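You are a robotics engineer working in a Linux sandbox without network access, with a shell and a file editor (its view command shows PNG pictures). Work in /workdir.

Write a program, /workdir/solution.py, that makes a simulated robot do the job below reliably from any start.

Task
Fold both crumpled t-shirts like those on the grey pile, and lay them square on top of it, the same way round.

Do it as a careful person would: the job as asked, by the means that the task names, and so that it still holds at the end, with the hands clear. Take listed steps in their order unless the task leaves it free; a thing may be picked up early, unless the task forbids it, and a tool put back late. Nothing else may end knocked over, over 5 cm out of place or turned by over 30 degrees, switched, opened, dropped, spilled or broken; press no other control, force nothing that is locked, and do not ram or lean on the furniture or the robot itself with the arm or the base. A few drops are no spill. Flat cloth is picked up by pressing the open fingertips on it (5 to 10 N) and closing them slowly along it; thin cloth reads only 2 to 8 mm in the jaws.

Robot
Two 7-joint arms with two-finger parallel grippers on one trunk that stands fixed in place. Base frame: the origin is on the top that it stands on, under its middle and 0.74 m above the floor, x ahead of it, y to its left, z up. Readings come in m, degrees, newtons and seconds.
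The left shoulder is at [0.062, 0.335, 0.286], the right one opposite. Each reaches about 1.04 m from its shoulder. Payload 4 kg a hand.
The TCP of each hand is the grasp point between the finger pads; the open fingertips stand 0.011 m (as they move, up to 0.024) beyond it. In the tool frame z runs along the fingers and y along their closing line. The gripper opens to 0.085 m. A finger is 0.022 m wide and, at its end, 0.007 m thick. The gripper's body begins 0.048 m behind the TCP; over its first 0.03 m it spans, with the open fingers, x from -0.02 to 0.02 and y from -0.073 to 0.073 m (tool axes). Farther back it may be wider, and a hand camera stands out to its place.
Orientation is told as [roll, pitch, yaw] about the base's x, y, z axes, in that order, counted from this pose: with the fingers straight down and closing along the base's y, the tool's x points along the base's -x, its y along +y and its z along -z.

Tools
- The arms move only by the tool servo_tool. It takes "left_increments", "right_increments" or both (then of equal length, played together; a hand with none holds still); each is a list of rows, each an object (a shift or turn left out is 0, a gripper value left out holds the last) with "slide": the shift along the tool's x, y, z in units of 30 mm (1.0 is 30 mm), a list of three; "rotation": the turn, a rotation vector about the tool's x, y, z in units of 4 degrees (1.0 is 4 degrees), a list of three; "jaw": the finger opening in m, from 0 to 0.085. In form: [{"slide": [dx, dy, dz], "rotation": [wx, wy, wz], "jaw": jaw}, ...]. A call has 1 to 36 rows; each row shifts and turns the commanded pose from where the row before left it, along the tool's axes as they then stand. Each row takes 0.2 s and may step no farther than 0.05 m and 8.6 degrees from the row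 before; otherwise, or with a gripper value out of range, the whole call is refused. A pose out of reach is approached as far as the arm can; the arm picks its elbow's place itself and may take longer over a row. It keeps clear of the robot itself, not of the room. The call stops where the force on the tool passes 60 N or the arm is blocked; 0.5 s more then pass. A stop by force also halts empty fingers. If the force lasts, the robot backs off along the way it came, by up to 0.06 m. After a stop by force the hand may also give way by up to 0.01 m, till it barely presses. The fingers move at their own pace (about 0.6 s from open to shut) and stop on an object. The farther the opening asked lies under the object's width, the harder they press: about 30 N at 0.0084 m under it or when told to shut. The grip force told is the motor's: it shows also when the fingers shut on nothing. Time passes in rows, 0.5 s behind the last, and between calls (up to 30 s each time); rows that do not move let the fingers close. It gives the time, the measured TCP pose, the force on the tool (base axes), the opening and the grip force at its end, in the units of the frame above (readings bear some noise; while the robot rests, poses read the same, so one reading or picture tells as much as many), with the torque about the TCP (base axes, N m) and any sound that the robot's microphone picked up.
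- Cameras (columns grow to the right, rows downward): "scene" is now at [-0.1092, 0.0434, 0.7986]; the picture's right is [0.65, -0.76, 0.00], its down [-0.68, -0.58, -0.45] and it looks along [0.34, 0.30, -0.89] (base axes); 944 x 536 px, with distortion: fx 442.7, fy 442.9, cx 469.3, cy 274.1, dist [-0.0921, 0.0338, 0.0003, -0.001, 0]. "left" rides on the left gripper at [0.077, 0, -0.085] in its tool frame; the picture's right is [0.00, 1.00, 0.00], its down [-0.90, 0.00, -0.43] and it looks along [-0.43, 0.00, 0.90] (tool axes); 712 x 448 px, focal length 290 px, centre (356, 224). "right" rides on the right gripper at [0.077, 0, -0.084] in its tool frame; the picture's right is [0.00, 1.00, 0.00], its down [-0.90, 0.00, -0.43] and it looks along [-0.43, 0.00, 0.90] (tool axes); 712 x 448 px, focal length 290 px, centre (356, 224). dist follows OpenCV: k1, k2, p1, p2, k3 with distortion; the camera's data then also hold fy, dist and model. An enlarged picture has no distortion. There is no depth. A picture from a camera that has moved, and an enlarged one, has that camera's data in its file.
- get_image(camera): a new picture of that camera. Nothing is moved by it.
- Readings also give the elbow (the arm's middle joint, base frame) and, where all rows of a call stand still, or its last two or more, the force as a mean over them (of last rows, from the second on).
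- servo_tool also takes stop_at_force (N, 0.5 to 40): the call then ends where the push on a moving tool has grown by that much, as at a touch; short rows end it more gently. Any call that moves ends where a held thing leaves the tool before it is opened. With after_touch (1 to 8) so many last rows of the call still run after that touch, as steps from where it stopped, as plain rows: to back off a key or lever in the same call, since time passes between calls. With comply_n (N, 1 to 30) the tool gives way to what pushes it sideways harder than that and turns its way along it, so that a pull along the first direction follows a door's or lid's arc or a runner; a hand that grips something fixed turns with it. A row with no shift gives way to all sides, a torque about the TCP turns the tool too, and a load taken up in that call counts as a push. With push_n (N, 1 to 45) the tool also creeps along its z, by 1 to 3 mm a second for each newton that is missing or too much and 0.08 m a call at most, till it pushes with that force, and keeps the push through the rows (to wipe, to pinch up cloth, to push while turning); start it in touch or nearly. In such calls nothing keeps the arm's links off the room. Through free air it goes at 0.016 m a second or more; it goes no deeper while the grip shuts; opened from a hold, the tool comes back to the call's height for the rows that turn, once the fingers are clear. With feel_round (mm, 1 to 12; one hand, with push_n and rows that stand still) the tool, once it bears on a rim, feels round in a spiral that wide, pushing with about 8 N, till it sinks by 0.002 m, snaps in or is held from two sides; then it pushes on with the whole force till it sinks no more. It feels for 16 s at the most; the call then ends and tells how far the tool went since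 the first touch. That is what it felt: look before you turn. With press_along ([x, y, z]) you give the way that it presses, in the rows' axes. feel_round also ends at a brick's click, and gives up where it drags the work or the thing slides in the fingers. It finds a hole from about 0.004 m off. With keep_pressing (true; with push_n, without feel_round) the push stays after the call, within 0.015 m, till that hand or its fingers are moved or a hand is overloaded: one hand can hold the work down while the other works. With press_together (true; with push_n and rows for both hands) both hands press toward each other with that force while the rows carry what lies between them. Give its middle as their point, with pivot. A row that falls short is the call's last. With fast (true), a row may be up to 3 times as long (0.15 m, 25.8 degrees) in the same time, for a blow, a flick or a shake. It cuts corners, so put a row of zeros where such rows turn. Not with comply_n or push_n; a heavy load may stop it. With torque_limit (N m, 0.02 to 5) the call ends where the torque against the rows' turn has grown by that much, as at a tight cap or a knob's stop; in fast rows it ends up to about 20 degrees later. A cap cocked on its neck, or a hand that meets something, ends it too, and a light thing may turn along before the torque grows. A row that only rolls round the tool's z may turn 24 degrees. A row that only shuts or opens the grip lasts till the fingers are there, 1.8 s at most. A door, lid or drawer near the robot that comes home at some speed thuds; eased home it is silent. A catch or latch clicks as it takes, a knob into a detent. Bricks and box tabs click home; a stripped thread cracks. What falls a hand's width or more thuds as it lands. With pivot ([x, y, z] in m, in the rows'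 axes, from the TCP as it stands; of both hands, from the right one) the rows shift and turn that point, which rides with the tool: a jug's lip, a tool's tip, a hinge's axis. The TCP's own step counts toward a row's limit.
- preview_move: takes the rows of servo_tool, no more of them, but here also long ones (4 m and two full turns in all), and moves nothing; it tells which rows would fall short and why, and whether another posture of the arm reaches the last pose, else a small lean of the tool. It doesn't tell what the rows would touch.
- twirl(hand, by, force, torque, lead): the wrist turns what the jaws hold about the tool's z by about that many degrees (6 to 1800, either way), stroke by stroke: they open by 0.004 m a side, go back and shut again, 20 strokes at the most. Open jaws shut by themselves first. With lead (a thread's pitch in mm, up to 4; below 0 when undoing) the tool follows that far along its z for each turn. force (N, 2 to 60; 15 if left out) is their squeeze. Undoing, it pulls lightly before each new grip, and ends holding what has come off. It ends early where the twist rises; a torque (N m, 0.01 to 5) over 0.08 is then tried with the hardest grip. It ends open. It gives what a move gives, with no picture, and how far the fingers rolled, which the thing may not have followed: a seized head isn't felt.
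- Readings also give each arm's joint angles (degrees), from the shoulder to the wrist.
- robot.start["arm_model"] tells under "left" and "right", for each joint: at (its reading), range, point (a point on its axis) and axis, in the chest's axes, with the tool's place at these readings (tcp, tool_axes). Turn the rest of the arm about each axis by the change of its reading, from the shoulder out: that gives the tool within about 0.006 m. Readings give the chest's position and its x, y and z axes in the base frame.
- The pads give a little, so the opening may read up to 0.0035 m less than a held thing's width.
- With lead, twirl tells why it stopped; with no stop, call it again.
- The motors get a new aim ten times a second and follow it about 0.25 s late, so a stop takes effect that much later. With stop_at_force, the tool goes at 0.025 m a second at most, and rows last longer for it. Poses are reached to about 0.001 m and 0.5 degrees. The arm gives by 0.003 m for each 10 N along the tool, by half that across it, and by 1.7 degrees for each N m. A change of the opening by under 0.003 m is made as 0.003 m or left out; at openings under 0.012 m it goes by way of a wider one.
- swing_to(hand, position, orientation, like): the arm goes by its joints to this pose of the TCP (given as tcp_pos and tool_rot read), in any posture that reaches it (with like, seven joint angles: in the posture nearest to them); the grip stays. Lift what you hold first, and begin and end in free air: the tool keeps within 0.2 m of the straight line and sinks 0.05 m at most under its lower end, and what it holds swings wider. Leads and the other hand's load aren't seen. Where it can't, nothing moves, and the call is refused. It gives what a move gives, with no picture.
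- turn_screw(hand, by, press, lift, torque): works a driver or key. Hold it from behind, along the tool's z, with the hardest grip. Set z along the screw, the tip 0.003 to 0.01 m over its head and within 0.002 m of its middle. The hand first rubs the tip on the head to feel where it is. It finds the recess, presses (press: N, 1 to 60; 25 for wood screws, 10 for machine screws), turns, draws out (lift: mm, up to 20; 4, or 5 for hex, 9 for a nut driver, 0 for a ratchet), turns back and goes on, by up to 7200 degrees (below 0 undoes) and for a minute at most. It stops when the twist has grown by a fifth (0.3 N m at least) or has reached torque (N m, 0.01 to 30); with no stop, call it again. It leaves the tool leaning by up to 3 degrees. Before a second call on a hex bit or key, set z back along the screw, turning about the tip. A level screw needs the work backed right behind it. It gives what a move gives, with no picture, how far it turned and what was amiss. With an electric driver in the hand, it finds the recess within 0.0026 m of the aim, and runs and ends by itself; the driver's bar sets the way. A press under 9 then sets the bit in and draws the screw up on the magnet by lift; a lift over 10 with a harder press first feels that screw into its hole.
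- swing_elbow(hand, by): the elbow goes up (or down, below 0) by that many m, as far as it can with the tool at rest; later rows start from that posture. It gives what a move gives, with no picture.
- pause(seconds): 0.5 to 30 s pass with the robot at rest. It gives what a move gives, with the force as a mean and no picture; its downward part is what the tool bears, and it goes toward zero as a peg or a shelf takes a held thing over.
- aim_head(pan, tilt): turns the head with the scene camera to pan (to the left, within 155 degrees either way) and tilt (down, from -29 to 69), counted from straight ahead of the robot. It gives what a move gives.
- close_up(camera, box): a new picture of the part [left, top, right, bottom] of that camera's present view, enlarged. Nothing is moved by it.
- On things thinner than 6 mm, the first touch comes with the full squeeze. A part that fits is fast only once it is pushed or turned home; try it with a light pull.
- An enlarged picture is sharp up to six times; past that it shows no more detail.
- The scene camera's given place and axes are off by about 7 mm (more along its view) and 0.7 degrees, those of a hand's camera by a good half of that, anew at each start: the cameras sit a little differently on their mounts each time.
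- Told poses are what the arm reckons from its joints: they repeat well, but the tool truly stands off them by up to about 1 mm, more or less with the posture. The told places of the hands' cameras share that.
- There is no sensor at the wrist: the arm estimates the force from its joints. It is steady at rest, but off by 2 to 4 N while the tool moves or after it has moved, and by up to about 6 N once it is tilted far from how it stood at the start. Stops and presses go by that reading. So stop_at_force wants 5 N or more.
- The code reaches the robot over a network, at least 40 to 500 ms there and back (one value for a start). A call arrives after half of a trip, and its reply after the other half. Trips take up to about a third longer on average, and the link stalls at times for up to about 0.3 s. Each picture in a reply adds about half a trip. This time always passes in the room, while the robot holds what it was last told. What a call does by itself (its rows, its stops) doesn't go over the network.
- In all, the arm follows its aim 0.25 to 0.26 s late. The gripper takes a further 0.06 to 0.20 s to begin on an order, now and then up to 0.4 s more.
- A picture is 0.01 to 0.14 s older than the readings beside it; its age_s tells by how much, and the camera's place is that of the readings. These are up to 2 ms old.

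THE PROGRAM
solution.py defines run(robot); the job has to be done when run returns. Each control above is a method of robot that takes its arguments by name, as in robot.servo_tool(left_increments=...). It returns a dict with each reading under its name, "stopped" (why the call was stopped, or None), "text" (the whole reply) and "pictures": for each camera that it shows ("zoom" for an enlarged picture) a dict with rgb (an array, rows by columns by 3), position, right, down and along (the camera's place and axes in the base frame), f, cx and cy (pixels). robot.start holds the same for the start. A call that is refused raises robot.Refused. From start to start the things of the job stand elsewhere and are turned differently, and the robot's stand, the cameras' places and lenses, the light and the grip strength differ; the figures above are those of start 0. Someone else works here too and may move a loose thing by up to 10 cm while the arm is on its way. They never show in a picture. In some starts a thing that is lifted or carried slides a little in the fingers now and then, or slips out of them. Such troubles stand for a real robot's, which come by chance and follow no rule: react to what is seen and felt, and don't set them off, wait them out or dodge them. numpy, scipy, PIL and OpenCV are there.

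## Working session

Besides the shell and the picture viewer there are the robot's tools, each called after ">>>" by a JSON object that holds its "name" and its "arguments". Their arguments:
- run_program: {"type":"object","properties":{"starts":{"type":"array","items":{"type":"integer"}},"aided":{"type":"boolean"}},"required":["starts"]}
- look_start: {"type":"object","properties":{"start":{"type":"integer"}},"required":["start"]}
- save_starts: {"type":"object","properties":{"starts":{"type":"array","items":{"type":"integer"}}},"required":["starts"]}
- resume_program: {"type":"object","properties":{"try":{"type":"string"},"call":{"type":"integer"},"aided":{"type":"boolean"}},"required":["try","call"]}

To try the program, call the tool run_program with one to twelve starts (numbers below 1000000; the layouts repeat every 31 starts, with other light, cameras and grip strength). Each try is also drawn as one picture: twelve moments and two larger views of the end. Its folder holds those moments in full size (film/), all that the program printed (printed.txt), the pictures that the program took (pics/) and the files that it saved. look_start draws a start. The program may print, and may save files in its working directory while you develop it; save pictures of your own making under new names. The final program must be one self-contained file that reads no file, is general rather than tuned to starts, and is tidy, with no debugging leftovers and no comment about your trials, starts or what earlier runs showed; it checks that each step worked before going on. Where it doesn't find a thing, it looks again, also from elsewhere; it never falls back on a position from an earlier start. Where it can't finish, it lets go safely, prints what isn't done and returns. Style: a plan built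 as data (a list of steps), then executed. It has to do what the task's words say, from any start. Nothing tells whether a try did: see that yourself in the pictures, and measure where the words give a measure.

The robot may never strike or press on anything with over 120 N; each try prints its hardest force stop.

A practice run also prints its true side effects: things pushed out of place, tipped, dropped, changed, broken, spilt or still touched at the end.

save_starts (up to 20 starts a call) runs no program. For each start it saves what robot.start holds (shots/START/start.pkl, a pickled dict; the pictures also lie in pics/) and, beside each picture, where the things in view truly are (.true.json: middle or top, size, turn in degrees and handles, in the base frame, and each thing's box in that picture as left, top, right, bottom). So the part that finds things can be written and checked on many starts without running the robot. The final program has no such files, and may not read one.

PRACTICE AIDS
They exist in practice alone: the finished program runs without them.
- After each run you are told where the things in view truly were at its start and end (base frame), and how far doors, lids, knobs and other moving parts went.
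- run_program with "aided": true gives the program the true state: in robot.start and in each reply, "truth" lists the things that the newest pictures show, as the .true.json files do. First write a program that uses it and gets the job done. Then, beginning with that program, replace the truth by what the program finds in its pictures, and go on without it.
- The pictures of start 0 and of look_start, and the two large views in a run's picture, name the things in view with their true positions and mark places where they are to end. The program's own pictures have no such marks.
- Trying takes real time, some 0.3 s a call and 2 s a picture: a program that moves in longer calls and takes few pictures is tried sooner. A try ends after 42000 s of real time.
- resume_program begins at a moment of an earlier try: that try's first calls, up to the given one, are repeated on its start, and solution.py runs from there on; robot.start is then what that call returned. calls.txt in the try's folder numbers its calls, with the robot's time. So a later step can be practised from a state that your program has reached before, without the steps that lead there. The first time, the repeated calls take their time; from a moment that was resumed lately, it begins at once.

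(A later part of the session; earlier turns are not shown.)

```bash
cd /workdir && cat src/50_job.py; cat dev/trace.py dev/build.sh dev/lg.sh dev/ss.py dev/lib.py dev/v1.py dev/t7.py
```

```text
# ------------------------------------------------------------------ the job

PILE_TOP, FOLDED_THICKNESS = 0.04, 0.025


class Spoilt(Setback):
    """The shirt no longer lies as the next fold needs it."""


class Job:
    """The steps of the job, each of which looks first and checks its result."""

    def __init__(self, robot):
        self.arms = Arms(robot)
        self.eyes = Eyes(self.arms)
        self.shirts, self.stacked, self.in_hand = [], [], None
        self.pile = self.pile_pose = self.pile_shape = self.pile_under_print = None
        self.home = self.stacking_pose = self.work_poses = None

    # -------------------------------------------------------------- finding the things

    def survey(self):
        things = []
        for seen in self.eyes.look_round():
            things += seen
            coloured = [thing for thing in things if thing[0] is not None]
            shirts = coloured[:1] + [thing for thing in coloured if not same_colour(thing[0], coloured[0][0])][:1]
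            piles = [thing for thing in things if thing[0] is None]
            if len(shirts) == 2 and piles:
                break
        else:
            raise Setback("the two shirts and the pile are not all to be seen")
        self.pile = Garment("the pile", None, piles[0][1], PILE_TOP)
        shirts.sort(key=lambda thing: norm(thing[1] - self.pile.middle))
        self.shirts = [Garment(name, tint, middle, 0.005)
                       for name, (tint, middle, _) in zip(("the first shirt", "the second shirt"), shirts)]
        for shirt in self.shirts:
            self.eyes.sight(shirt)
        print_frame, low, high = self.eyes.sight(self.pile, 0.45).packet()
        self.pile_under_print = Frame((low + high) / 2, 0)
        length, width = (high - low) / 2 + 0.006
        self.pile_shape = filled(mirrored([(-length, width), (length, width)]))
        self.pile_pose = self.home = print_frame.carrying(self.pile_under_print)

    def choose_places(self):
        self.stacking_pose, self.work_poses = stacking_place(self.eyes.table, self.home, self.pile_shape,
                                                             PILE_TOP + FOLDED_THICKNESS)

    def find_pile(self):
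        """The pile's pose, from the print of the shirt on its top."""
        print_frame, _, _ = self.eyes.sight(([self.pile] + self.stacked)[-1], 0.45).packet()
        self.pile_pose = print_frame.carrying(self.pile_under_print)
        return self.pile_pose

    @property
    def top(self):
        return PILE_TOP + FOLDED_THICKNESS * len(self.stacked)

    def site(self, but, reserved=()):
        """The table with all that lies on it, but for one garment."""
        things = [(shirt.footprint, 0.07) for shirt in self.shirts if shirt is not but and shirt not in self.stacked]
        if but is not self.pile:
            things.append((self.pile_pose.place(self.pile_shape), self.top + 0.01))
        return Site(self.eyes.table, things, reserved)

    # -------------------------------------------------------------- handling cloth

    def carry(self, shirt, sighting, fits, opening):
        """Pinches the shirt, takes it along the first of the fits that will do, and lets it go."""
        paths = self.arms.go_to_start(fits, opening)
        if not all(self.eyes.still_there(hand, shirt, sighting) for hand in paths):
            raise Setback(f"{shirt.name} has been moved")
        self.in_hand = shirt
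        self.arms.pinch({hand: keys[1] for hand, keys in paths.items()}, opening)
        self.arms.follow({hand: keys[2:-1] for hand, keys in paths.items()})
        end, before = (np.mean([keys[i].tip[:2] for keys in paths.values()], 0) for i in (-2, -5))
        self.arms.release({hand: keys[-2] for hand, keys in paths.items()}, 0.012 * unit(end - before))
        self.in_hand = None
        self.arms.follow({hand: keys[-1:] for hand, keys in paths.items()})
        shirt.middle = (end + before) / 2

    def let_go(self):
        """Frees the hands wherever they are; a shirt that hangs from one is laid on the table first."""
        arms = self.arms
        holding = [hand for hand in HANDS if self.in_hand and arms.holds(hand) and arms.tip(hand)[2] > 0.04][:1]
        for hand in HANDS:
            if hand not in holding:
                arms.set_jaws([hand], max(LET_GO, arms.opening(hand)))
                arms.follow({hand: [arms.key(hand).moved(excess(HOVER - arms.tip(hand)[2]) * UP)]})
                arms.park(hand)
        shirt, self.in_hand = self.in_hand, None
        for hand in holding:
            site, start = self.site(shirt), arms.key(hand)
            hauls = sorted(site.hauls(hand, start.tip[:2], trails_between_hands(site)), key=lambda haul: haul[0])
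            fits = [fit_leans({hand: [start] + trail_keys(hand, start, route, trail)}, site.room)
                    for _, route, trail in hauls[:10]]
            keys = min(fits, key=lambda fit: fit.cost).paths[hand]
            arms.follow({hand: keys[1:]})
            arms.release({hand: keys[-1]}, np.zeros(2))
            arms.follow({hand: [keys[-1].moved(HOVER * UP)]})
            shirt.middle = BETWEEN_HANDS

    def haul_fits(self, sighting, site, trails, choice=0):
        """Ways to take a shirt by a tip and trail it out along one of the trails."""
        tips = [tip for tip in sighting.tips() if site.table.margin(tip) > 0.015]
        for tip in tips[choice:] + tips[:choice] + [sighting.middle]:
            fits = easiest([(cost + twist / 45, haul_ways(hand, tip, bearing(tip - sighting.middle) + twist, route, trail))
                            for hand in HANDS for cost, route, trail in site.hauls(hand, tip, trails)
                            for twist in (0, 90)], site.room, 60)
            if fits:
                return fits
        return []

    def ends_fits(self, sighting, site):
        """Ways to hang a trailed-out shirt by its two ends and lay it so that its hem shows."""
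        grips = np.array(max(itertools.product(sighting.tips(), repeat=2), key=lambda pair: norm(pair[1] - pair[0])))
        half, length = norm(grips[1] - grips[0]) / 2, 0.34
        if half < 0.17 or site.table.margin(grips).min() < 0.015:
            return []
        held = Frame(grips.mean(0), wrap(bearing(grips[1] - grips[0]) + 90, 180))
        options = []
        for run in (length, 0.28, 0.22):
            shape = filled(mirrored([(0, half), (0.1, half), (0.12, HALF_BODY), (run - 0.02, HALF_BODY)]))
            for end, collar in itertools.product(grid((0.08, -0.2), (0.3, 0.3), 0.025), range(-60, 61, 15)):
                goal = Frame(end, collar)
                cost = (site.crowding(goal.place(shape)) + 25 * (length - run) + (collar / 45) ** 2
                        + (norm(goal.place((0.15, 0)) - BETWEEN_HANDS) / 0.15) ** 2)
                options.append((cost, lay_ways(held, grips, goal, length, run=run)))
        return easiest(options, site.room)

    def hem_fits(self, sighting, site):
        """Ways to hang a shirt by its hem and lay it flat, face up."""
        found = sighting.hem()
        if found is None:
            return []
        held, (low, high) = found
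        grips = held.place([(HEM_BITE, low + 0.014), (HEM_BITE, high - 0.014)])
        face_down = not sighting.shows_print()
        if high - low < 2 * HALF_BODY - 0.05:
            goals = [Frame(end, collar) for end in grid((0.08, -0.2), (0.3, 0.3), 0.03) for collar in range(-60, 61, 15)]
            options = [(site.crowding(goal.place(FLAT_SHIRT), 0.2) + (goal.collar / 45) ** 2
                        + (norm(goal.place((0.2, 0)) - BETWEEN_HANDS) / 0.15) ** 2,
                        lay_ways(held, grips, goal, LENGTH, turn_over)) for goal in goals for turn_over in (False, True)]
        else:
            options = [(cost + 30 * (turn_over != face_down), lay_ways(held, grips, body, LENGTH, turn_over))
                       for cost, body in self.work_poses for turn_over in (False, True)]
        return easiest(options, site.room)

    # -------------------------------------------------------------- the steps for a shirt

    def set_aside(self, index):
        """Takes a shirt out of the room that the other one and the pile will need."""
        shirt = self.shirts[index]
        reserved = [min(self.work_poses, key=lambda pose: pose[0])[1].place(FLAT_SHIRT),
                    BETWEEN_HANDS + grid((-0.2, -0.25), (0.2, 0.26), 0.05)]
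        reserved += [Frame(spot, self.home.collar).place(self.pile_shape)
                     for spot in np.linspace(self.home.origin, self.stacking_pose.origin, 8)]
        for _ in range(4):
            sighting, site = self.eyes.sight(shirt), self.site(shirt, reserved)
            if site.taken.query(shirt.footprint)[0].min() > 0.02:
                return
            fits = self.haul_fits(sighting, site, trails_aside(site, shirt.middle))
            self.carry(shirt, sighting, fits, 0.035)
        raise Setback(f"{shirt.name} is still in the way")

    def ready_to_fold(self, sighting, site):
        body = sighting.body()
        return (body is not None and all(sighting.is_open(body, side) for side in (-1, 1))
                and all(tuck_fits(body, side, sighting.fold_grips(body, side), site) for side in (-1, 1))
                and feasible_fits(stack_ways(body, waist_grips(body), self.stacking_pose, self.top), Room(site.table.walls)))

    def spread(self, index):
        """Gets a shirt flat and face up between the hands: by a tip, then by two ends, then by the hem."""
        shirt, done = self.shirts[index], []
        for _ in range(12):
            sighting, site = self.eyes.sight(shirt), self.site(shirt)
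            if self.ready_to_fold(sighting, site):
                return
            move, fits = "hem", self.hem_fits(sighting, site) if done[-4:] != ["hem"] * 4 else []
            if not fits and done[-1:] in ([], ["haul"]):
                move, fits = "ends", self.ends_fits(sighting, site)
            if not fits:
                move, fits = "haul", self.haul_fits(sighting, site, trails_between_hands(site), done.count("haul") % 3)
            self.carry(shirt, sighting, fits, 0.03 if move == "hem" else 0.035)
            done.append(move)
        raise Setback(f"{shirt.name} does not come to lie flat")

    def tuck_sides(self, index):
        """Folds both sides with their sleeves under, first the one farther from the table's edge."""
        shirt = self.shirts[index]
        for _ in range(4):
            sighting, site = self.eyes.sight(shirt), self.site(shirt)
            body = sighting.body()
            if body is None:
                break
            sides = [side for side in (-1, 1) if not sighting.is_tucked(body, side)]
            if not sides:
                return
            side = min(sides, key=lambda side: side * body.across @ site.table.normals[0])
            fits = tuck_fits(body, side, sighting.fold_grips(body, side), site)
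            if not fits or not all(sighting.is_open(body, side) for side in sides):
                break
            self.carry(shirt, sighting, fits, 0.03)
        raise Spoilt(f"the sides of {shirt.name} are not folded under")

    def stack(self, index):
        """Doubles a tucked shirt onto the pile."""
        shirt = self.shirts[index]
        sighting = self.eyes.sight(shirt)
        body = sighting.body()
        if body is None or not all(sighting.is_tucked(body, side) for side in (-1, 1)):
            raise Spoilt(f"{shirt.name} has come unfolded")
        pile = self.find_pile()
        fits = feasible_fits(stack_ways(body, waist_grips(body), pile, self.top), Room(self.eyes.table.walls))
        if not fits:
            raise Spoilt(f"{shirt.name} cannot be carried from where it lies")
        self.carry(shirt, sighting, fits, 0.042)
        shirt.middle, shirt.height = pile.origin, self.top + 0.015
        print_frame, _, _ = self.eyes.sight(shirt, 0.45).packet()
        self.stacked.append(shirt)
        self.pile_under_print = Frame(print_frame.local(pile.origin), pile.collar - print_frame.collar)

    # -------------------------------------------------------------- the steps for the pile

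    def tow_pile(self, pile, stop):
        """Slides the bare pile with the fingertips resting on its top."""
        ahead = 0.035 * unit(stop - pile.origin)
        fits = feasible_fits(tow_ways(pile.origin + ahead, stop + ahead, PILE_TOP), self.site(self.pile).room)
        (hand, (_, start, end, above)), = self.arms.go_to_start(fits, 0.06).items()
        self.arms.follow({hand: [start.moved(0.025 * UP, speed=0.2)]})
        self.arms.touch_down(hand, 0.04)
        pressed = (self.arms.tip(hand)[2] - 0.0015 - PILE_TOP) * UP
        self.arms.follow({hand: [start.moved(pressed), end.moved(pressed), end.moved(pressed), above]})

    def push_pile(self, pile, goal, stop):
        """Pushes the pile by its lowest shirt, so that the folded ones on it are not touched."""
        way = goal.local(stop) - goal.local(pile.origin)
        axis = np.abs(way).argmax()
        way[1 - axis] = np.clip(way[1 - axis], -0.33 * abs(way[axis]), 0.33 * abs(way[axis]))
        inward = np.sign(way[axis]) * (goal.along, goal.across)[axis]
        start = pile.origin - inward * (self.pile_shape[:, axis].max() + 0.007)
        fits = feasible_fits(push_ways(start, start + goal.place(way) - goal.origin, inward), self.site(self.pile).room)
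        paths = self.arms.go_to_start(fits, 0.06)
        self.arms.follow({hand: keys[1:] for hand, keys in paths.items()})

    def slide_pile(self, goal, tolerance):
        for _ in range(8):
            pile = self.find_pile()
            if norm(pile.origin - goal.origin) < tolerance:
                return
            stop = next_stop(pile, goal.origin, self.pile_shape, self.eyes.table, 0.25)
            if self.stacked:
                self.push_pile(pile, goal, stop)
            else:
                self.tow_pile(pile, stop)
        raise Setback("the pile does not slide to its place")

    def fetch_pile(self):
        self.slide_pile(self.stacking_pose, 0.025)

    def return_pile(self):
        self.slide_pile(self.home, 0.015)

    def withdraw(self):
        if not all([self.arms.park(hand) for hand in HANDS]):
            raise Setback("the hands are not clear")


@dataclass
class Step:
    title: str
    action: callable
    arguments: tuple = ()
    restart: int = None  # the step to go back to if the shirt is spoilt


def make_plan(job):
    plan = [Step("find the shirts and the pile", job.survey),
            Step("choose where to fold", job.choose_places),
            Step("set the second shirt aside", job.set_aside, (1,))]
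    for index, name in enumerate(("first", "second")):
        restart = len(plan)
        plan += [Step(f"spread the {name} shirt", job.spread, (index,)),
                 Step(f"fold the sides of the {name} shirt under", job.tuck_sides, (index,), restart),
                 Step(f"have the pile within reach for the {name} shirt", job.fetch_pile),
                 Step(f"lay the {name} shirt on the pile", job.stack, (index,), restart)]
    return plan + [Step("put the pile back in its place", job.return_pile),
                   Step("take the hands away", job.withdraw)]


def execute(plan, job, tries=4):
    """Runs the steps in turn, trying again after a setback; gives the steps that are left undone."""
    index, setbacks = 0, [0] * len(plan)
    while index < len(plan) and setbacks[index] < tries:
        step = plan[index]
        try:
            step.action(*step.arguments)
            index += 1
        except Setback as setback:
            print(f"Setback in '{step.title}': {setback}")
            setbacks[index] += 1
            if isinstance(setback, Spoilt) and setbacks[index] < tries:
                index = step.restart
            for _ in range(tries):
                try:
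                    job.let_go()
                    break
                except Setback as further:
                    print(f"Setback in letting go: {further}")
    return plan[index:]


def run(robot):
    job = Job(robot)
    plan = make_plan(job)
    undone = execute(plan[:-2], job)
    undone += execute(plan[-2:], job) if job.home else []
    for step in undone:
        print(f"Not done: {step.title}")


# ---- development logging
import time as _time, sys as _sys, pickle as _pickle, traceback as _tb, builtins as _b
_LOG = open('log.txt', 'w'); _N = [0]; _T0 = _time.time(); _TRUTH = {}; _K = [0]; _LIMIT = [3600]
np.set_printoptions(precision=3, suppress=True, linewidth=250)
def log(*a):
    _LOG.write(' '.join(map(str, a)) + '\n'); _LOG.flush()
def print(*a):
    log('#', _N[0], *a)
    if 'Not done' in a[0] and _K[0] >= 0: _b.print(*a); _K[0] = -100
_call0 = Arms.call
def _call(self, control, **k):
    t = _time.time(); _N[0] += 1
    if t - _T0 > _LIMIT[0]: raise RuntimeError('time limit')
    try:
        o = _call0(self, control, **k)
    except self.robot.Refused as e:
        log('#  REFUSED', control, str(e)[:150], {a: np.round(b, 2) for a, b in k.items() if a in ('position', 'like')}); raise
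    hs = [h for h in HANDS if h + '_increments' in k or k.get('hand') == h] if control != 'preview_move' else []
    log(f"[{_N[0]}] {control[:7]} r{_time.time()-t:.0f}/{_time.time()-_T0:.0f} t{o.get('clock')} {o.get('stopped') or ''}",
        *[f"{h[0]}{len(k.get(h+'_increments', []))}: {self.measured(h)[0]} F{np.round(o[h+'_contact_force']).astype(int)} w{o[h+'_width']} q{np.round(o[h+'_joint angles']).astype(int)}" for h in hs])
    for a, b in o.items():
        if 'reach,' in a or 'fall short' in a or 'sound' in a: log('#    !!', a, str(b)[:200])
    if control in ('get_image', 'close_up'):
        for t_ in o.get('truth', []): _TRUTH[t_['name'][:3]] = t_
    return o
Arms.call = _call
_sight0 = Eyes.sight
def _sight(self, g, *a, **k):
    S = _sight0(self, g, *a, **k); c = S.chart; _K[0] += 1
    key = 'fol' if g.tint is None else 'red' if g.tint[0] > 0 else 'tea'; T = _TRUTH.get(key)
    rgb = np.uint8(np.clip(np.exp(c.light[..., None] + np.dstack([c.tint[..., 0], 0 * c.light, c.tint[..., 1]]) - c.tint.sum(-1, keepdims=True) / 3) * 228 - 8, 0, 255))
    _pickle.dump(dict(png=cv2.imencode('.png', np.dstack([rgb, np.uint8(c.seen)]))[1], corner=c.corner, cell=c.cell, tint=g.tint, truth=dict(_TRUTH), key=key,
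                      table=(self.table.normals, self.table.offsets), by=_sys._getframe(1).f_code.co_name), open(f's{_N[0]:04d}.pkl', 'wb'))
    log('  sight', key, S.middle, int(S.hidden.sum()), T and [T.get(x) for x in ('own_corners', 'neck', 'lies_open', 'top_z')] if key != 'fol' else T)
    return S
Eyes.sight = _sight
_go0 = Arms.go_to_start
def _go(self, fits, *a):
    f = _sys._getframe(1); f = f.f_back if f.f_code.co_name == 'carry' else f
    log('#', _N[0], 'r%.0f' % (_time.time() - _T0), f.f_locals.get('move', f.f_code.co_name), [(''.join(h[0] for h in x.paths), round(float(x.cost), 1), round(float(x.worst), 1)) for x in fits[:2]])
    return _go0(self, fits, *a)
Arms.go_to_start = _go
_run0 = run
def run(robot):
    if 'left_tcp_pos' not in robot.start: robot.start.update(robot.pause(seconds=0.5))
    try: (variant(robot) if 'variant' in globals() else _run0(robot))
    except Exception: log('#', _tb.format_exc()[-900:]); _b.print('crash')
    log('#', _N[0], 'r%.0f' % (_time.time() - _T0), 'end')
#!/bin/bash
# build.sh [variant]
cd /workdir; cat src/*.py dev/trace.py ${1:+dev/keytab.py dev/$1.py} > solution.py; python3 -m py_compile solution.py; rm -rf __pycache__; date
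#!/bin/bash
cd /workdir; for d in runs/$1; do echo "== $d $(grep -E '^#|Error' $d/log.txt | sed -E "s/\[\('([lr]+)', ([0-9.]+), ([0-9.]+)\).*/\1 \2/; s/^# *//; s/Setback in '[^']*'//" | cut -c1-${2:-110} | uniq | tr '\n' '|' | cut -c1-${3:-1200})"; done
exec(open('/workdir/dev/lib.py').read())
# ss.py cols width by-regex globs
import re
fs=[f for g in sys.argv[4:] for f in sorted(glob.glob(g))]; ims=[]
for f in fs:
    d=pickle.load(open(f,'rb'))
    if re.search(sys.argv[3],d['by']): ims.append(draw(load_sight(f),f.split('start')[1].replace('/s',' ')[:-4]+' '+d['by'][:5]))
print(len(ims)); sheet(ims,int(sys.argv[1]),int(sys.argv[2]))
import glob,pickle,time,sys,json
for _f in sorted(glob.glob('/workdir/src/*.py')): exec(compile(open(_f).read(),_f,'exec'))
np.set_printoptions(precision=3,suppress=True,linewidth=200)
class FakeRobot:
    def __init__(s,r): s.start=r
def views(n):
    s=pickle.load(open(f'/workdir/shots/{n}/start.pkl','rb'))
    D=[('scene',s['pictures']['scene'],s)]+pickle.load(open(f'/workdir/runs/019_start{n}/survey.pkl','rb'))
    return [View(p,c,Arms(FakeRobot(r))) for c,p,r in D]
PILES={0:(.279,.925,90),1:(.71,.457,45),5:(.922,.669,45),6:(.179,.775,90),7:(.128,.925,90),12:(.851,.598,45),13:(.229,.875,90),18:(.329,.275,90),26:(.851,.598,45),27:(.329,.175,90),29:(.781,.528,45),30:(.279,.225,90)}
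PILES.update({23:(.329,.675,90),2:(.329,.375,90)})
def table_of(n):
    x,y,a=PILES[n]; N=heading(a-90+np.arange(4)*90.); return Table(N,N@[x,y]+[.181,.2,.61,1.39])
def load_view(path):
    p=json.load(open(path.replace('.png','.json'))); p['rgb']=cv2.imread(path)[...,::-1].copy()
    r={}
    for h,s in (('left',1),('right',-1)):
        r.update({h+'_tcp_pos':[.47,s*.4,.32],h+'_tool_rot':[0,0,0],h+'_elbow':[.16,s*.35,.69],h+'_width':.085})
    cam=path[:-4].split('_')[-1]
    return View(p,'right' if cam=='zoom' else cam,Arms(FakeRobot(r)))
RED,TEAL=np.array([.58,.15]),np.array([-.46,.02])
def draw(S,name=''):
    c=S.chart; im=np.uint8(np.clip(np.exp(c.light[...,None]+np.dstack([c.tint[...,1],0*c.light,c.tint[...,0]]))*220,0,255)); im[~c.seen]//=3
    P=lambda p:tuple(np.round(c.cells(p)).astype(int).tolist())
    cv2.polylines(im,[np.int32(c.cells(S.outline))],True,(0,255,255),1)
    h=S.hem()
    if h:
        F,(a,b)=h; cv2.polylines(im,[np.int32(c.cells(F.place(PATTERN)))],True,(255,0,0),1); cv2.line(im,P(F.place((0,a))),P(F.place((0,b))),(0,255,0),2)
    B=S.body()
    if B: cv2.line(im,P(B.origin),P(B.place((LENGTH,0))),(255,255,255),1)
    for i,t in enumerate(S.tips()[:3]): cv2.circle(im,P(t),4-i,(255,0,255),-1)
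    im=im[::-1].copy(); im=np.ascontiguousarray(np.rot90(im)); cv2.putText(im,name,(3,12),0,.45,(255,0,0),1); return im
def sheet(ims,cols,W=320):
    ims=[cv2.resize(i,(W,W)) for i in ims]
    while len(ims)%cols: ims.append(ims[0]*0)
    cv2.imwrite('/workdir/dev/a.png',np.vstack([np.hstack(ims[i:i+cols]) for i in range(0,len(ims),cols)]))
def load_sight(f):
    d=pickle.load(open(f,'rb')); im=cv2.imdecode(d['png'],-1); n=im.shape[0]; st=np.arange(n)*d['cell']; P=np.stack(np.meshgrid(st,st),-1)+d['corner']; T=Table(*d['table'])
    c=Chart.__new__(Chart); c.places,c.seen,c.corner,c.cell=P,im[...,3]>0,d['corner'],d['cell']; tone=np.log((np.float32(im[...,:3])+8)/228)
    c.light,c.tint=tone.mean(-1),tone[...,::2]-tone[...,1:2]; c.stripe=c.seen&(c.tint[...,1]<-.36)&(c.light>-.9); c.rgb=im[...,:3]
    E=Eyes(None); E.table=T; S=E.find_in(c,Garment('',d['tint'],None,0)); S.d=d; S.truth=d['truth'].get(d['key']); return S
def draw(S,name='',half=.33,hem=True):
    c=S.chart; im=np.uint8(255*(c.rgb[...,::-1]/255.)**.7); im[~c.seen]//=2; im=np.ascontiguousarray(im)
    P=lambda p:tuple(np.round(c.cells(p)).astype(int).tolist())
    h=S.hem() if hem and S.d['by']=='spread' else None
    if h is not None: cv2.line(im,P(h[0]),P(h[1]),(0,255,0),1)
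    if S.truth and 'own_corners' in S.truth and hem:
        for i,t in enumerate(S.truth['own_corners']): cv2.circle(im,P(t[:2]),4,(0,0,255) if i<2 else (255,0,0),-1)
    x,y=P(S.middle); r=int(half/c.cell); im=cv2.copyMakeBorder(im,r,r,r,r,0)[y:y+2*r,x:x+2*r]
    im=np.ascontiguousarray(np.rot90(im[::-1])); cv2.putText(im,name,(3,int(55*half)),0,1.8*half,(255,0,0),1); return im
def variant(robot):
    job=Job(robot); N=heading(np.arange(4)*90.); job.eyes.table=Table(N,N@[.329,.675]+[.181,.2,.61,1.39])
    red=Garment('red',np.array([.58,.15]),np.array([.3,0]),.005); job.shirts=[red]
    S=job.eyes.sight(red); B=S.body(); log('#',B)
    g=B.place([(WAIST+.005,-.048),(WAIST+.005,.048)])
    fits=feasible_fits(stack_ways(B,g,Frame(np.array([.31,0]),B.collar),0),Room())
    f0=job.arms.follow
    def follow(P,**k):
        if len(list(P.values())[0])>4:
            f0({h:p[:3] for h,p in P.items()}); job.arms.call('close_up',camera='scene',box=[300,50,700,280]); P={h:p[3:] for h,p in P.items()}
        f0(P,**k)
    job.arms.follow=follow
    job.carry(red,S,fits,.055)
    red.height=.012; log('#',job.eyes.sight(red,.45).packet())
exec(open('/workdir/dev/lib.py').read())
G=[];B=[]
for f in sorted(f for g in sys.argv[1:] for f in glob.glob(f'/workdir/runs/{g}/s*.pkl')):
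    d=pickle.load(open(f,'rb'))
    if d['by']!='spread': continue
    S=load_sight(f); C=sorted(S.hem_candidates(),key=lambda c:c[0])
    if C:
        m,e=C[0]; T=np.array(S.truth['own_corners'])[:2,:2]; err=min(norm(e-T).max(),norm(e[::-1]-T).max())
        (G if err<.04 else B).append((round(m*1000),f.split('start')[1][:-4].replace('/s0','/'),round(err*100)))
print('good',*[f'{a}:{b}' if a>30 else a for a,b,c in sorted(G)]); print('bad',*[f'{a}:{b}({c})' for a,b,c in sorted(B)[:16]])
```

View /workdir/start0/pics/000_scene.png

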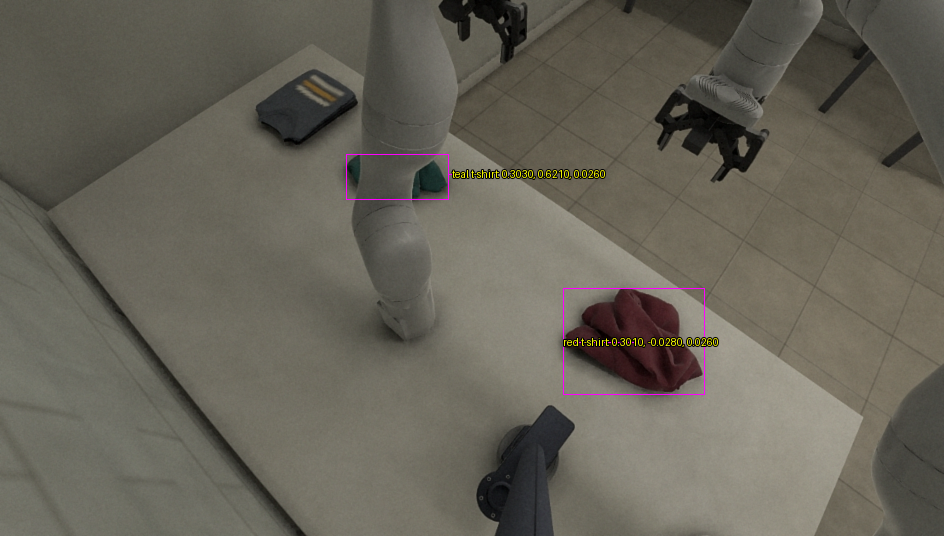

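```bash
cd /workdir && export OMP_NUM_THREADS=1 && dev/lg.sh '021*' 60 900; python3 dev/ss.py 10 190 'spread' 'runs/021_start1[238]/s*.pkl' 'runs/021_start2*/s*.pkl'
```

```text
== runs/021_start0 46 : the two shirts and the pile are not all to be seen|94 : the two shirts and the pile are not all to be seen|142 : the two shirts and the pile are not all to be seen|190 : the two shirts and the pile are not all to be seen|194 Not done: find the shirts and the pile|194 Not done: choose where to fold|194 Not done: set the second shirt aside|194 Not done: spread the first shirt|194 Not done: fold the sides of the first shirt under|194 Not done: have the pile within reach for the first shirt|194 Not done: lay the first shirt on the pile|194 Not done: spread the second shirt|194 Not done: fold the sides of the second shirt under|194 Not done: have the pile within reach for the second shir|194 Not done: lay the second shirt on the pile|194 r293 end|
== runs/021_start1 19 r338 set_aside l 4.8|35 r550 haul l 2.3|49 r783 ends lr 2.4|65 r983 hem lr 48.8|81 r1149 hem lr 48.6|97 r1282 hem lr 48.7|113 r1459 hem lr 48.8|129 r1586 haul l 2.9|143 r1779 ends lr 2.8|159 r2000 hem rl 4.2|176 r2248 haul r 2.5|191 r2421 ends rl 2.8|207 r2657 hem lr 3.9|219 : the first shirt does not come to lie flat|226 r2900 ends rl 4.1|242 r3171 hem lr 4.1|258 r3341 haul l 2.0|^^^|    if t - _T0 > _LIMIT[0]: raise RuntimeError('time limit')|RuntimeError: time limit|267 r3627 end|
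== runs/021_start12 19 r349 set_aside l 5.6|35 r607 haul l 2.8|51 r887 ends lr 3.0|67 r1081 hem lr 12.6|85 r1255 tuck_sides rl 0.1|101 r1414 tuck_sides rl 0.1|121 r1543 tow_pile l 0.0|133 r1563 tow_pile l 0.0|151 r1591 stack lr 8.5|170 r1882 ends lr 3.0|186 r2091 hem lr 13.7|202 r2314 hem lr 5.3|209 : the second shirt has been moved|216 r2340 hem lr 5.3|223 : the second shirt has been moved|230 r2366 hem lr 5.6|237 : the second shirt has been moved|244 r2390 hem lr 5.6|251 : the second shirt has been moved|258 r2408 push_pile l 0.3|268 r2456 push_pile l 0.1|279 Not done: spread the second shirt|279 Not done: fold the sides of the second shirt under|279 Not done: have the pile within reach for the second shir|279 Not done: lay the second shirt on the pile|279 r2495 end|
== runs/021_start13 19 r333 set_aside l 25.9|35 r583 haul l 5.1|49 r796 ends lr 4.9|65 r954 hem lr 20.7|82 r1115 hem rl 14.1|99 r1279 haul r 1.8|114 r1400 ends rl 4.5|130 r1561 hem lr 5.8|146 r1775 hem rl 6.2|163 r1974 hem rl 6.0|179 r2216 hem rl 4.0|196 r2416 haul l 1.7|211 r2567 ends lr 11.8|223 : the first shirt does not come to lie flat|230 r2824 hem lr 6.1|246 r2975 haul r 1.7|260 r3166 hem rl 6.1|276 r3455 hem rl 12.1|285 : the fingers did not catch the cloth|294 r3560 hem rl 15.5|^^^^^^^^^|    if t - _T0 > _LIMIT[0]: raise RuntimeError('time limit')|RuntimeError: time limit|304 r3670 end|
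== runs/021_start18 23 r377 haul r 3.2|37 r567 ends rl 3.7|53 r749 hem lr 11.3|74 r984 hem rl 4.2|91 r1169 hem rl 4.7|107 r1298 hem rl 4.3|123 r1422 haul r 2.7|136 r1572 ends rl 2.6|152 r1750 hem lr 15.8|173 r2004 haul r 4.3|187 r2129 ends rl 2.9|203 r2296 hem rl 6.4|212 : the fingers did not catch the cloth|221 r2451 hem rl 4.9|230 : the fingers did not catch the cloth|239 r2572 hem rl 4.3|248 : the fingers did not catch the cloth|257 r2719 hem rl 5.1|266 : the fingers did not catch the cloth|276 Not done: spread the first shirt|276 Not done: fold the sides of the first shirt under|276 Not done: have the pile within reach for the first shirt|276 Not done: lay the first shirt on the pile|276 Not done: spread the second shirt|276 Not done: fold the sides of the second shirt under|276 Not done: have the pile within reach for the second shir|276 Not done: lay the second shirt on the pile|276 r2856 end|
== runs/021_start20 19 r360 set_aside r 6.5|36 r640 haul l 2.7|49 r860 ends rl 2.1|65 r1045 hem lr 9.9|84 r1236 hem rl 10.6|100 r1445 hem lr 3.8|117 r1660 hem rl 4.7|133 r1831 haul l 1.4|147 r1962 haul r 2.5|161 r2113 ends rl 2.8|177 r2312 hem lr 2.8|193 r2472 hem rl 2.4|200 : the first shirt has been moved|207 r2494 haul l 1.4|221 r2636 ends lr 2.4|237 r2905 haul r 3.3|250 r3123 ends rl 1.7|266 r3321 hem lr 9.1|275 : the fingers did not catch the cloth|284 r3481 hem lr 9.2|^^^^^^^^^|    if t - _T0 > _LIMIT[0]: raise RuntimeError('time limit')|RuntimeError: time limit|294 r3655 end|
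== runs/021_start24 20 r352 set_aside r 6.3|36 r551 haul r 2.1|49 r722 ends rl 5.6|65 r892 hem lr 14.8|84 r1043 hem rl 17.8|104 r1195 hem lr 3.6|121 r1407 haul l 2.8|136 r1570 ends rl 2.6|152 r1831 haul r 1.5|165 r1967 ends rl 3.0|181 r2124 hem rl 3.0|198 r2284 hem rl 3.2|207 : the fingers did not catch the cloth|216 r2397 hem rl 3.5|225 : the fingers did not catch the cloth|236 r2505 hem rl 3.8|253 r2698 haul l 2.4|267 r2896 ends lr 4.3|283 r3165 hem rl 7.3|299 r3344 hem lr 7.7|315 r3591 haul r 2.2|.action(*step.arguments)|    if t - _T0 > _LIMIT[0]: raise RuntimeError('time limit')|RuntimeError: time limit|319 r3601 end|
== runs/021_start27 23 r344 haul r 5.0|41 r514 ends rl 3.4|57 r729 hem lr 19.0|78 r915 hem rl 16.3|87 : the fingers did not catch the cloth|!! left hand out of reach, approached as far as the arm can |89 Setback in letting go: a pose was out of reach|!! left hand out of reach, approached as far as the arm can |90 Setback in letting go: a pose was out of reach|!! left hand out of reach, approached as far as the arm can |91 Setback in letting go: a pose was out of reach|!! left hand out of reach, approached as far as the arm can |92 Setback in letting go: a pose was out of reach|100 r1109 haul r 5.7|114 r1246 hem rl 16.2|131 r1446 hem rl 15.1|147 r1596 hem lr 18.4|167 r1735 hem rl 19.8|187 r1895 haul r 4.4|200 r2005 hem rl 6.5|216 r2178 hem rl 7.0|232 r2397 hem rl 7.0|248 r2573 hem rl 8.2|264 r2773 haul r 6.4|279 r3069 hem rl 9.0|292 : the first shirt does not come to lie flat|299 r3300 hem rl 7.2|316 r3503 h
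95
```

View /workdir/dev/a.png

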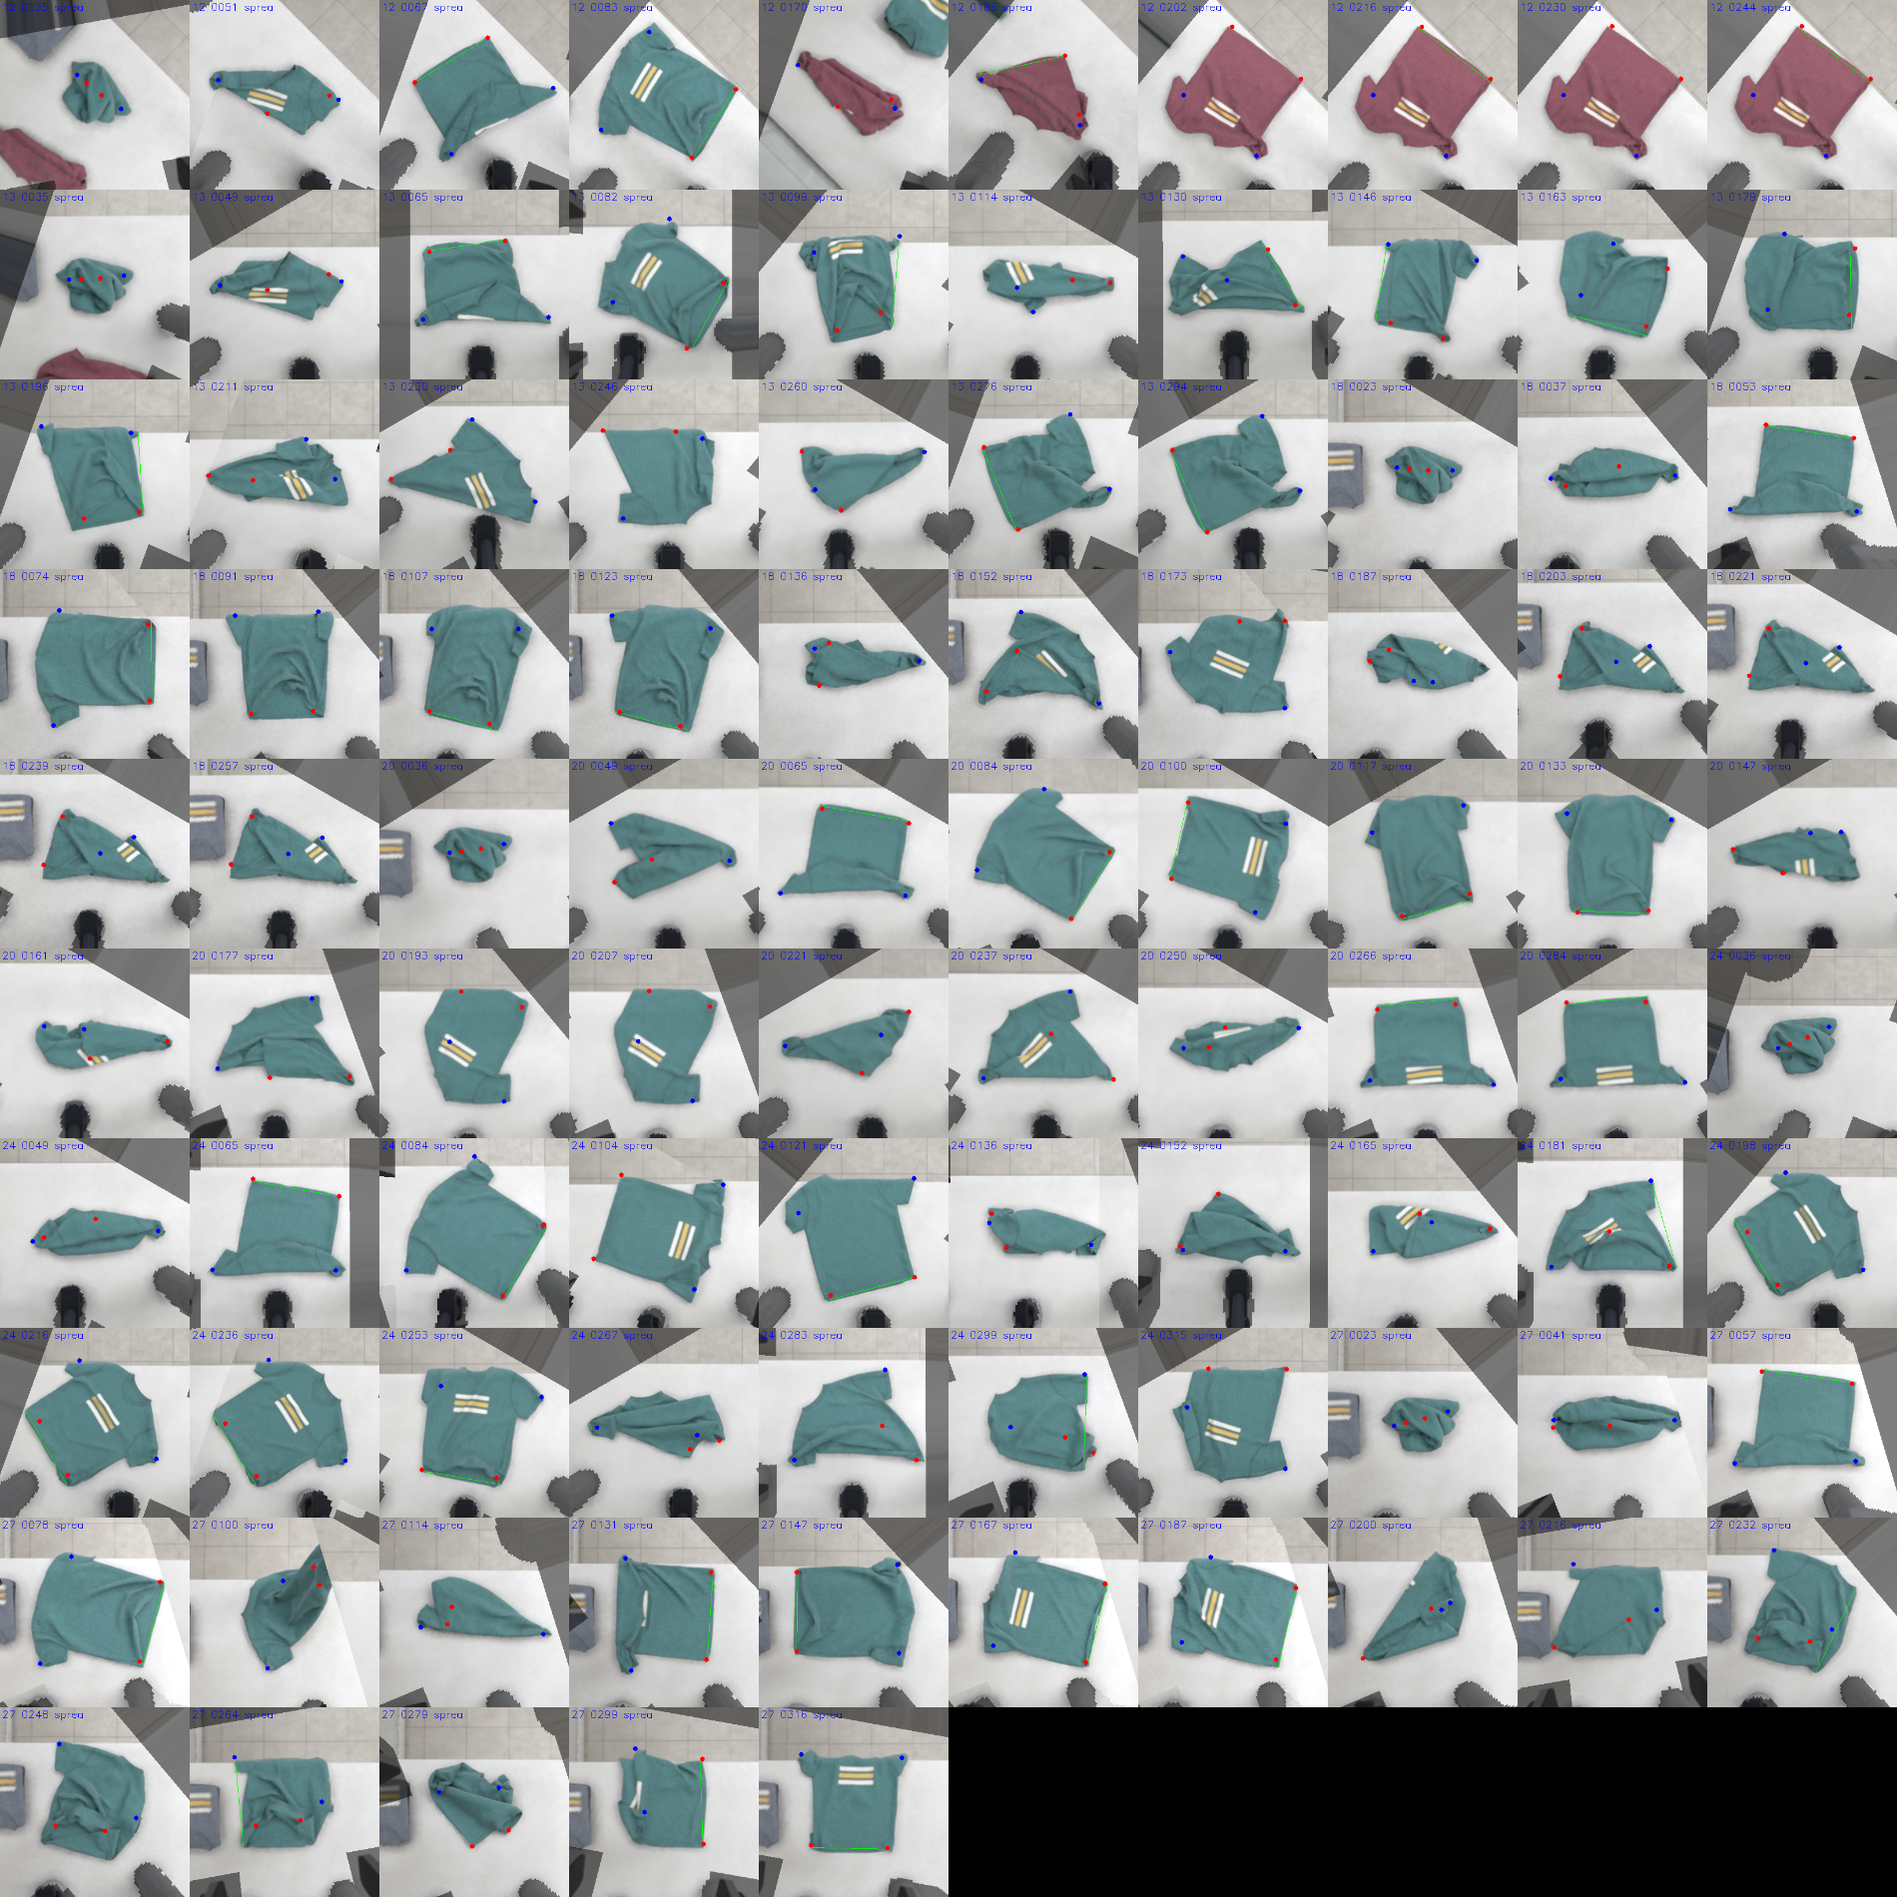

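```bash
cd /workdir && export OMP_NUM_THREADS=1 && cat dev/mock.py dev/keytab.py | cut -c1-260 && python3 - <<'EOF'
import re
def sub(path, old, new):
    s=open(path).read(); assert s.count(old)==1,(path,old,s.count(old)); open(path,'w').write(s.replace(old,new))
def between(path, a, b, new):
    s=open(path).read(); i=s.index(a); j=s.index(b,i) if b else len(s); open(path,'w').write(s[:i]+new+s[j:])
open('dev/ed.py','w').write('''def sub(path, old, new):
    path='/workdir/src/'+[f for f in __import__('os').listdir('/workdir/src') if f.startswith(str(path))][0] if isinstance(path,int) else path
    s=open(path).read(); assert s.count(old)==1,(path,old,s.count(old)); open(path,'w').write(s.replace(old,new))
def between(path, a, b, new):
    path='/workdir/src/'+[f for f in __import__('os').listdir('/workdir/src') if f.startswith(str(path))][0] if isinstance(path,int) else path
    s=open(path).read(); i=s.index(a); j=s.index(b,i+1) if b else len(s); open(path,'w').write(s[:i]+new+s[j:])
''')
EOF
```

```text
exec(open('/workdir/dev/lib.py').read())
import traceback
YAW=(1,3,4,5,9,11,12,16,26,29)
FRONT={**{n:.51 for n in(2,17,18,19,20,23,27,28)},**{n:.46 for n in(0,8,14,15,21,24,25,30)},13:.41,6:.36,10:.36,22:.36,7:.31,**{n:.36 for n in YAW}}
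def truth(n):
    T={}
    for f in glob.glob(f'/workdir/shots/{n}/pics/*.true.json'):
        for t in json.load(open(f))['things']: T[t['name'][:3]]=t
    return T
class World:
    def __init__(s,n):
        T=truth(n); s.rng=np.random.default_rng(n+int(sys.argv[2]) if len(sys.argv)>2 else n)
        if n not in PILES or n==2:
            a=45 if n in YAW else 90; PILES[n]=(*(heading(a-90)*(FRONT[n]-.181)+heading(a)*(heading(a)@T['tea']['centre'][:2]+.3)),a)
        s.table=table_of(n); s.pile=Frame(np.array(PILES[n][:2]),PILES[n][2]+91); s.home=s.pile.origin.copy(); s.S={}; s.top=None
        for k in('red','tea'):
            c=np.array(T[k]['centre'][:2]); F=Frame(c,bearing(T[k]['own_corners'][3][:2]-c))
            s.S[k]=dict(poly=F.place(np.vstack([[.135,0],.1*heading(np.arange(40,330,20))])),body=None,up=False)
COL=dict(red=(130,62,75),tea=(50,88,90),grey=(90,97,112))
class MView:
    def chart(s,centre,half,cell,z=0):
        st=np.arange(-half,half,cell); P=np.stack(np.meshgrid(st,st),-1)+centre; on=W.table.margin(P)>0
        im=np.where(on[...,None],220,150).repeat(3,2).astype(np.uint8); fill=lambda p,c:cv2.fillPoly(im,[np.int32(np.round((p-P[0,0])/cell))],c)
        fill(W.pile.place(mirrored([(-.109,.089),(.109,.089)])),COL[W.top or 'grey']); fill(W.pile.place(mirrored([(-.059,.061),(-.045,.061)])),(215,170,85))
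        for k,S in W.S.items():
            fill(S['poly'],COL[k])
            if S['up']: fill(S['body'].place(mirrored([(STRIPE-.007,.061),(STRIPE+.007,.061)])),(215,170,85))
        return Chart(P,im,on|True,on)
Eyes.view=lambda s,c:MView()
class MRobot:
    class Refused(Exception): pass
    def __init__(s,n): s.start=pickle.load(open(f'/workdir/shots/{n}/start.pkl','rb')); s.r=dict(s.start); s.n=0
    def out(s,**k): s.n+=1; return {**s.r,'stopped':None,'text':'',**k}
    def aim_head(s,**k): return s.out()
    pause=preview_move=aim_head
    def swing_to(s,hand,position,orientation,like): s.r[hand+'_tcp_pos']=position; s.r[hand+'_tool_rot']=orientation; return s.out()
    def servo_tool(s,**k):
        for h in HANDS:
            p=np.array(s.r[h+'_tcp_pos']); R=Rotation.from_euler('xyz',s.r[h+'_tool_rot'],degrees=True).as_matrix()@FINGERS_DOWN
            for r in k.get(h+'_increments',[]):
                assert norm(np.array(r['slide']))*.03<=.05 and norm(np.array(r['rotation']))*4<=8.6,r
                p=p+R@r['slide']*.03; R=R@Rotation.from_rotvec(np.array(r['rotation'])*4,degrees=True).as_matrix()
                if 'jaw' in r: assert 0<=r['jaw']<=.085,r; s.r[h+'_width']=max(.003,r['jaw']+.0002)
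            s.r[h+'_tcp_pos']=p.tolist(); s.r[h+'_tool_rot']=Rotation.from_matrix(R@FINGERS_DOWN).as_euler('xyz',degrees=True).tolist()
        return s.out(stopped='force' if 'stop_at_force' in k else None)
_carry=Job.carry
def carry(s,shirt,sighting,fits,*a,**kw):
    fr=sys._getframe(1); name=fr.f_locals.get('move',fr.f_code.co_name); k='red' if shirt.tint[0]>0 else 'tea'; S=W.S[k]
    OUT.append(f"{name[:4]} "+(f"{fits[0].cost:.0f}/{fits[0].worst:.1f}" if fits else 'NONE'))
    _carry(s,shirt,sighting,fits,*a,**kw); P=list(fits[0].paths.values()); m=lambda i:np.mean([p[i].tip[:2] for p in P],0)
    if len(P)==1:
        S.update(poly=Frame(m(-2),bearing(m(-4)-m(-2))).place(mirrored([(-.015,.005),(.15,.09),(.3,.09),(.45,.005)])),up=False); OUT[-1]+=str(np.round((m(-2)+m(-4))/2,2))
    elif name in('ends','hem'):
        ln=lambda i:P[1][i].tip[:2]-P[0][i].tip[:2]
        d=left_of(unit(ln(-2))); sg=np.sign(d@(m(-5)-m(-2))); d*=sg
        if name=='ends': B=Frame(m(-5),bearing(-d)); up=W.rng.random()<.5; poly=np.minimum(PATTERN,[norm(m(-5)-m(-2)),1])
        else: B=Frame(m(-2)-d*.01,bearing(d)); up=S['up']^(sg!=np.sign(left_of(ln(1))@S['body'].along)); poly=PATTERN; OUT[-1]+=f' c{B.collar%360:.0f}{np.round(B.place((.21,0)),2)}'
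        S.update(poly=B.place(poly),body=B,up=up)
    elif name.startswith('tuck'):
        sd=fr.f_locals['side']; L=S['body'].local(resampled(S['poly'],.005)); L[:,1]=sd*np.minimum(sd*L[:,1],.09); S['poly']=S['body'].place(L)
    else: W.top=k; del W.S[k]; OUT[-1]+=str(np.round(W.pile.origin,2))
Job.carry=carry
_go=Arms.go_to_start
def go(s,fits,*a):
    name=sys._getframe(1).f_code.co_name
    if 'pile' in name:
        OUT.append(name[:3]+(f" {list(fits[0].paths)[0][0]}{fits[0].cost:.0f}/{fits[0].worst:.1f}" if fits else ' NONE'))
        if fits: k=list(fits[0].paths.values())[0]; W.pile.origin=W.pile.origin+(k[-1].tip-k[0].tip)[:2]
    return _go(s,fits,*a)
Arms.go_to_start=go
for n in eval(sys.argv[1]):
    W=World(n); OUT=[]; t=time.time(); _p=print; print=lambda x:OUT.append('!'+x.split(':')[-1][:25]) if 'Setback' in x or not OUT[-1].startswith('!') else None
    R=MRobot(n)
    try: run(R)
    except Exception: OUT.append(traceback.format_exc()[-500:])
    print=_p; print(n,'%.0fs'%(time.time()-t),R.n,' | '.join(dict.fromkeys(OUT)),'END' if not W.S and norm(W.pile.origin-W.home)<.02 else 'FAIL',flush=True)
KEYS= {(385.7, 469.3, 274.1): 3, (405.6, 469.3, 274.1): 54, (485.1, 469.3, 274.1): 23, (455.2, 469.3, 274.1): 8, (441.6, 469.3, 274.1): 5, (405.5, 469.3, 274.1): 17, (378.7, 469.3, 274.1): 147, (459.5, 469.3, 274.1): 271, (369.7, 469.3, 274.1): 26, (473.6, 469
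def start_no(robot):
    p=robot.start['pictures']['scene']; return KEYS.get((p['f'],p['cx'],p['cy']))
```

```bash
cd /workdir && export OMP_NUM_THREADS=1 && python3 dev/ss.py 5 380 'tuck|stack' 'runs/021_start12/s*.pkl'; ls runs/021_start12/pics | sed -n '1,200p' | tr '\n' ' ' | sed 's/[0-9a-z_]*\.json //g'
```

```text
5
000_left.png 000_right.png 000_scene.png 002_scene.png 004_scene.png 006_scene.png 008_scene.png 010_scene.png 015_left.png 017_left.png 020_left.png 023_left.png 029_left.png 042_left.png 045_left.png 051_left.png 063_right.png 065_right.png 073_left.png 074_right.png 085_right.png 092_left.png 093_right.png 104_right.png 106_right.png 113_right.png 114_left.png 125_right.png 131_right.png 132_left.png 143_right.png 147_left.png 158_left.png 160_left.png 171_left.png 173_left.png 176_right.png 180_left.png 186_left.png 187_right.png 199_left.png 201_left.png 207_left.png 208_right.png 218_right.png 225_left.png 226_right.png 236_right.png 243_left.png 244_right.png 251_right.png 258_left.png 259_right.png 266_right.png 273_left.png 274_right.png 281_right.png 288_left.png 289_right.png 296_left.png 305_left.png 307_left.png 315_left.png 317_left.png 
```

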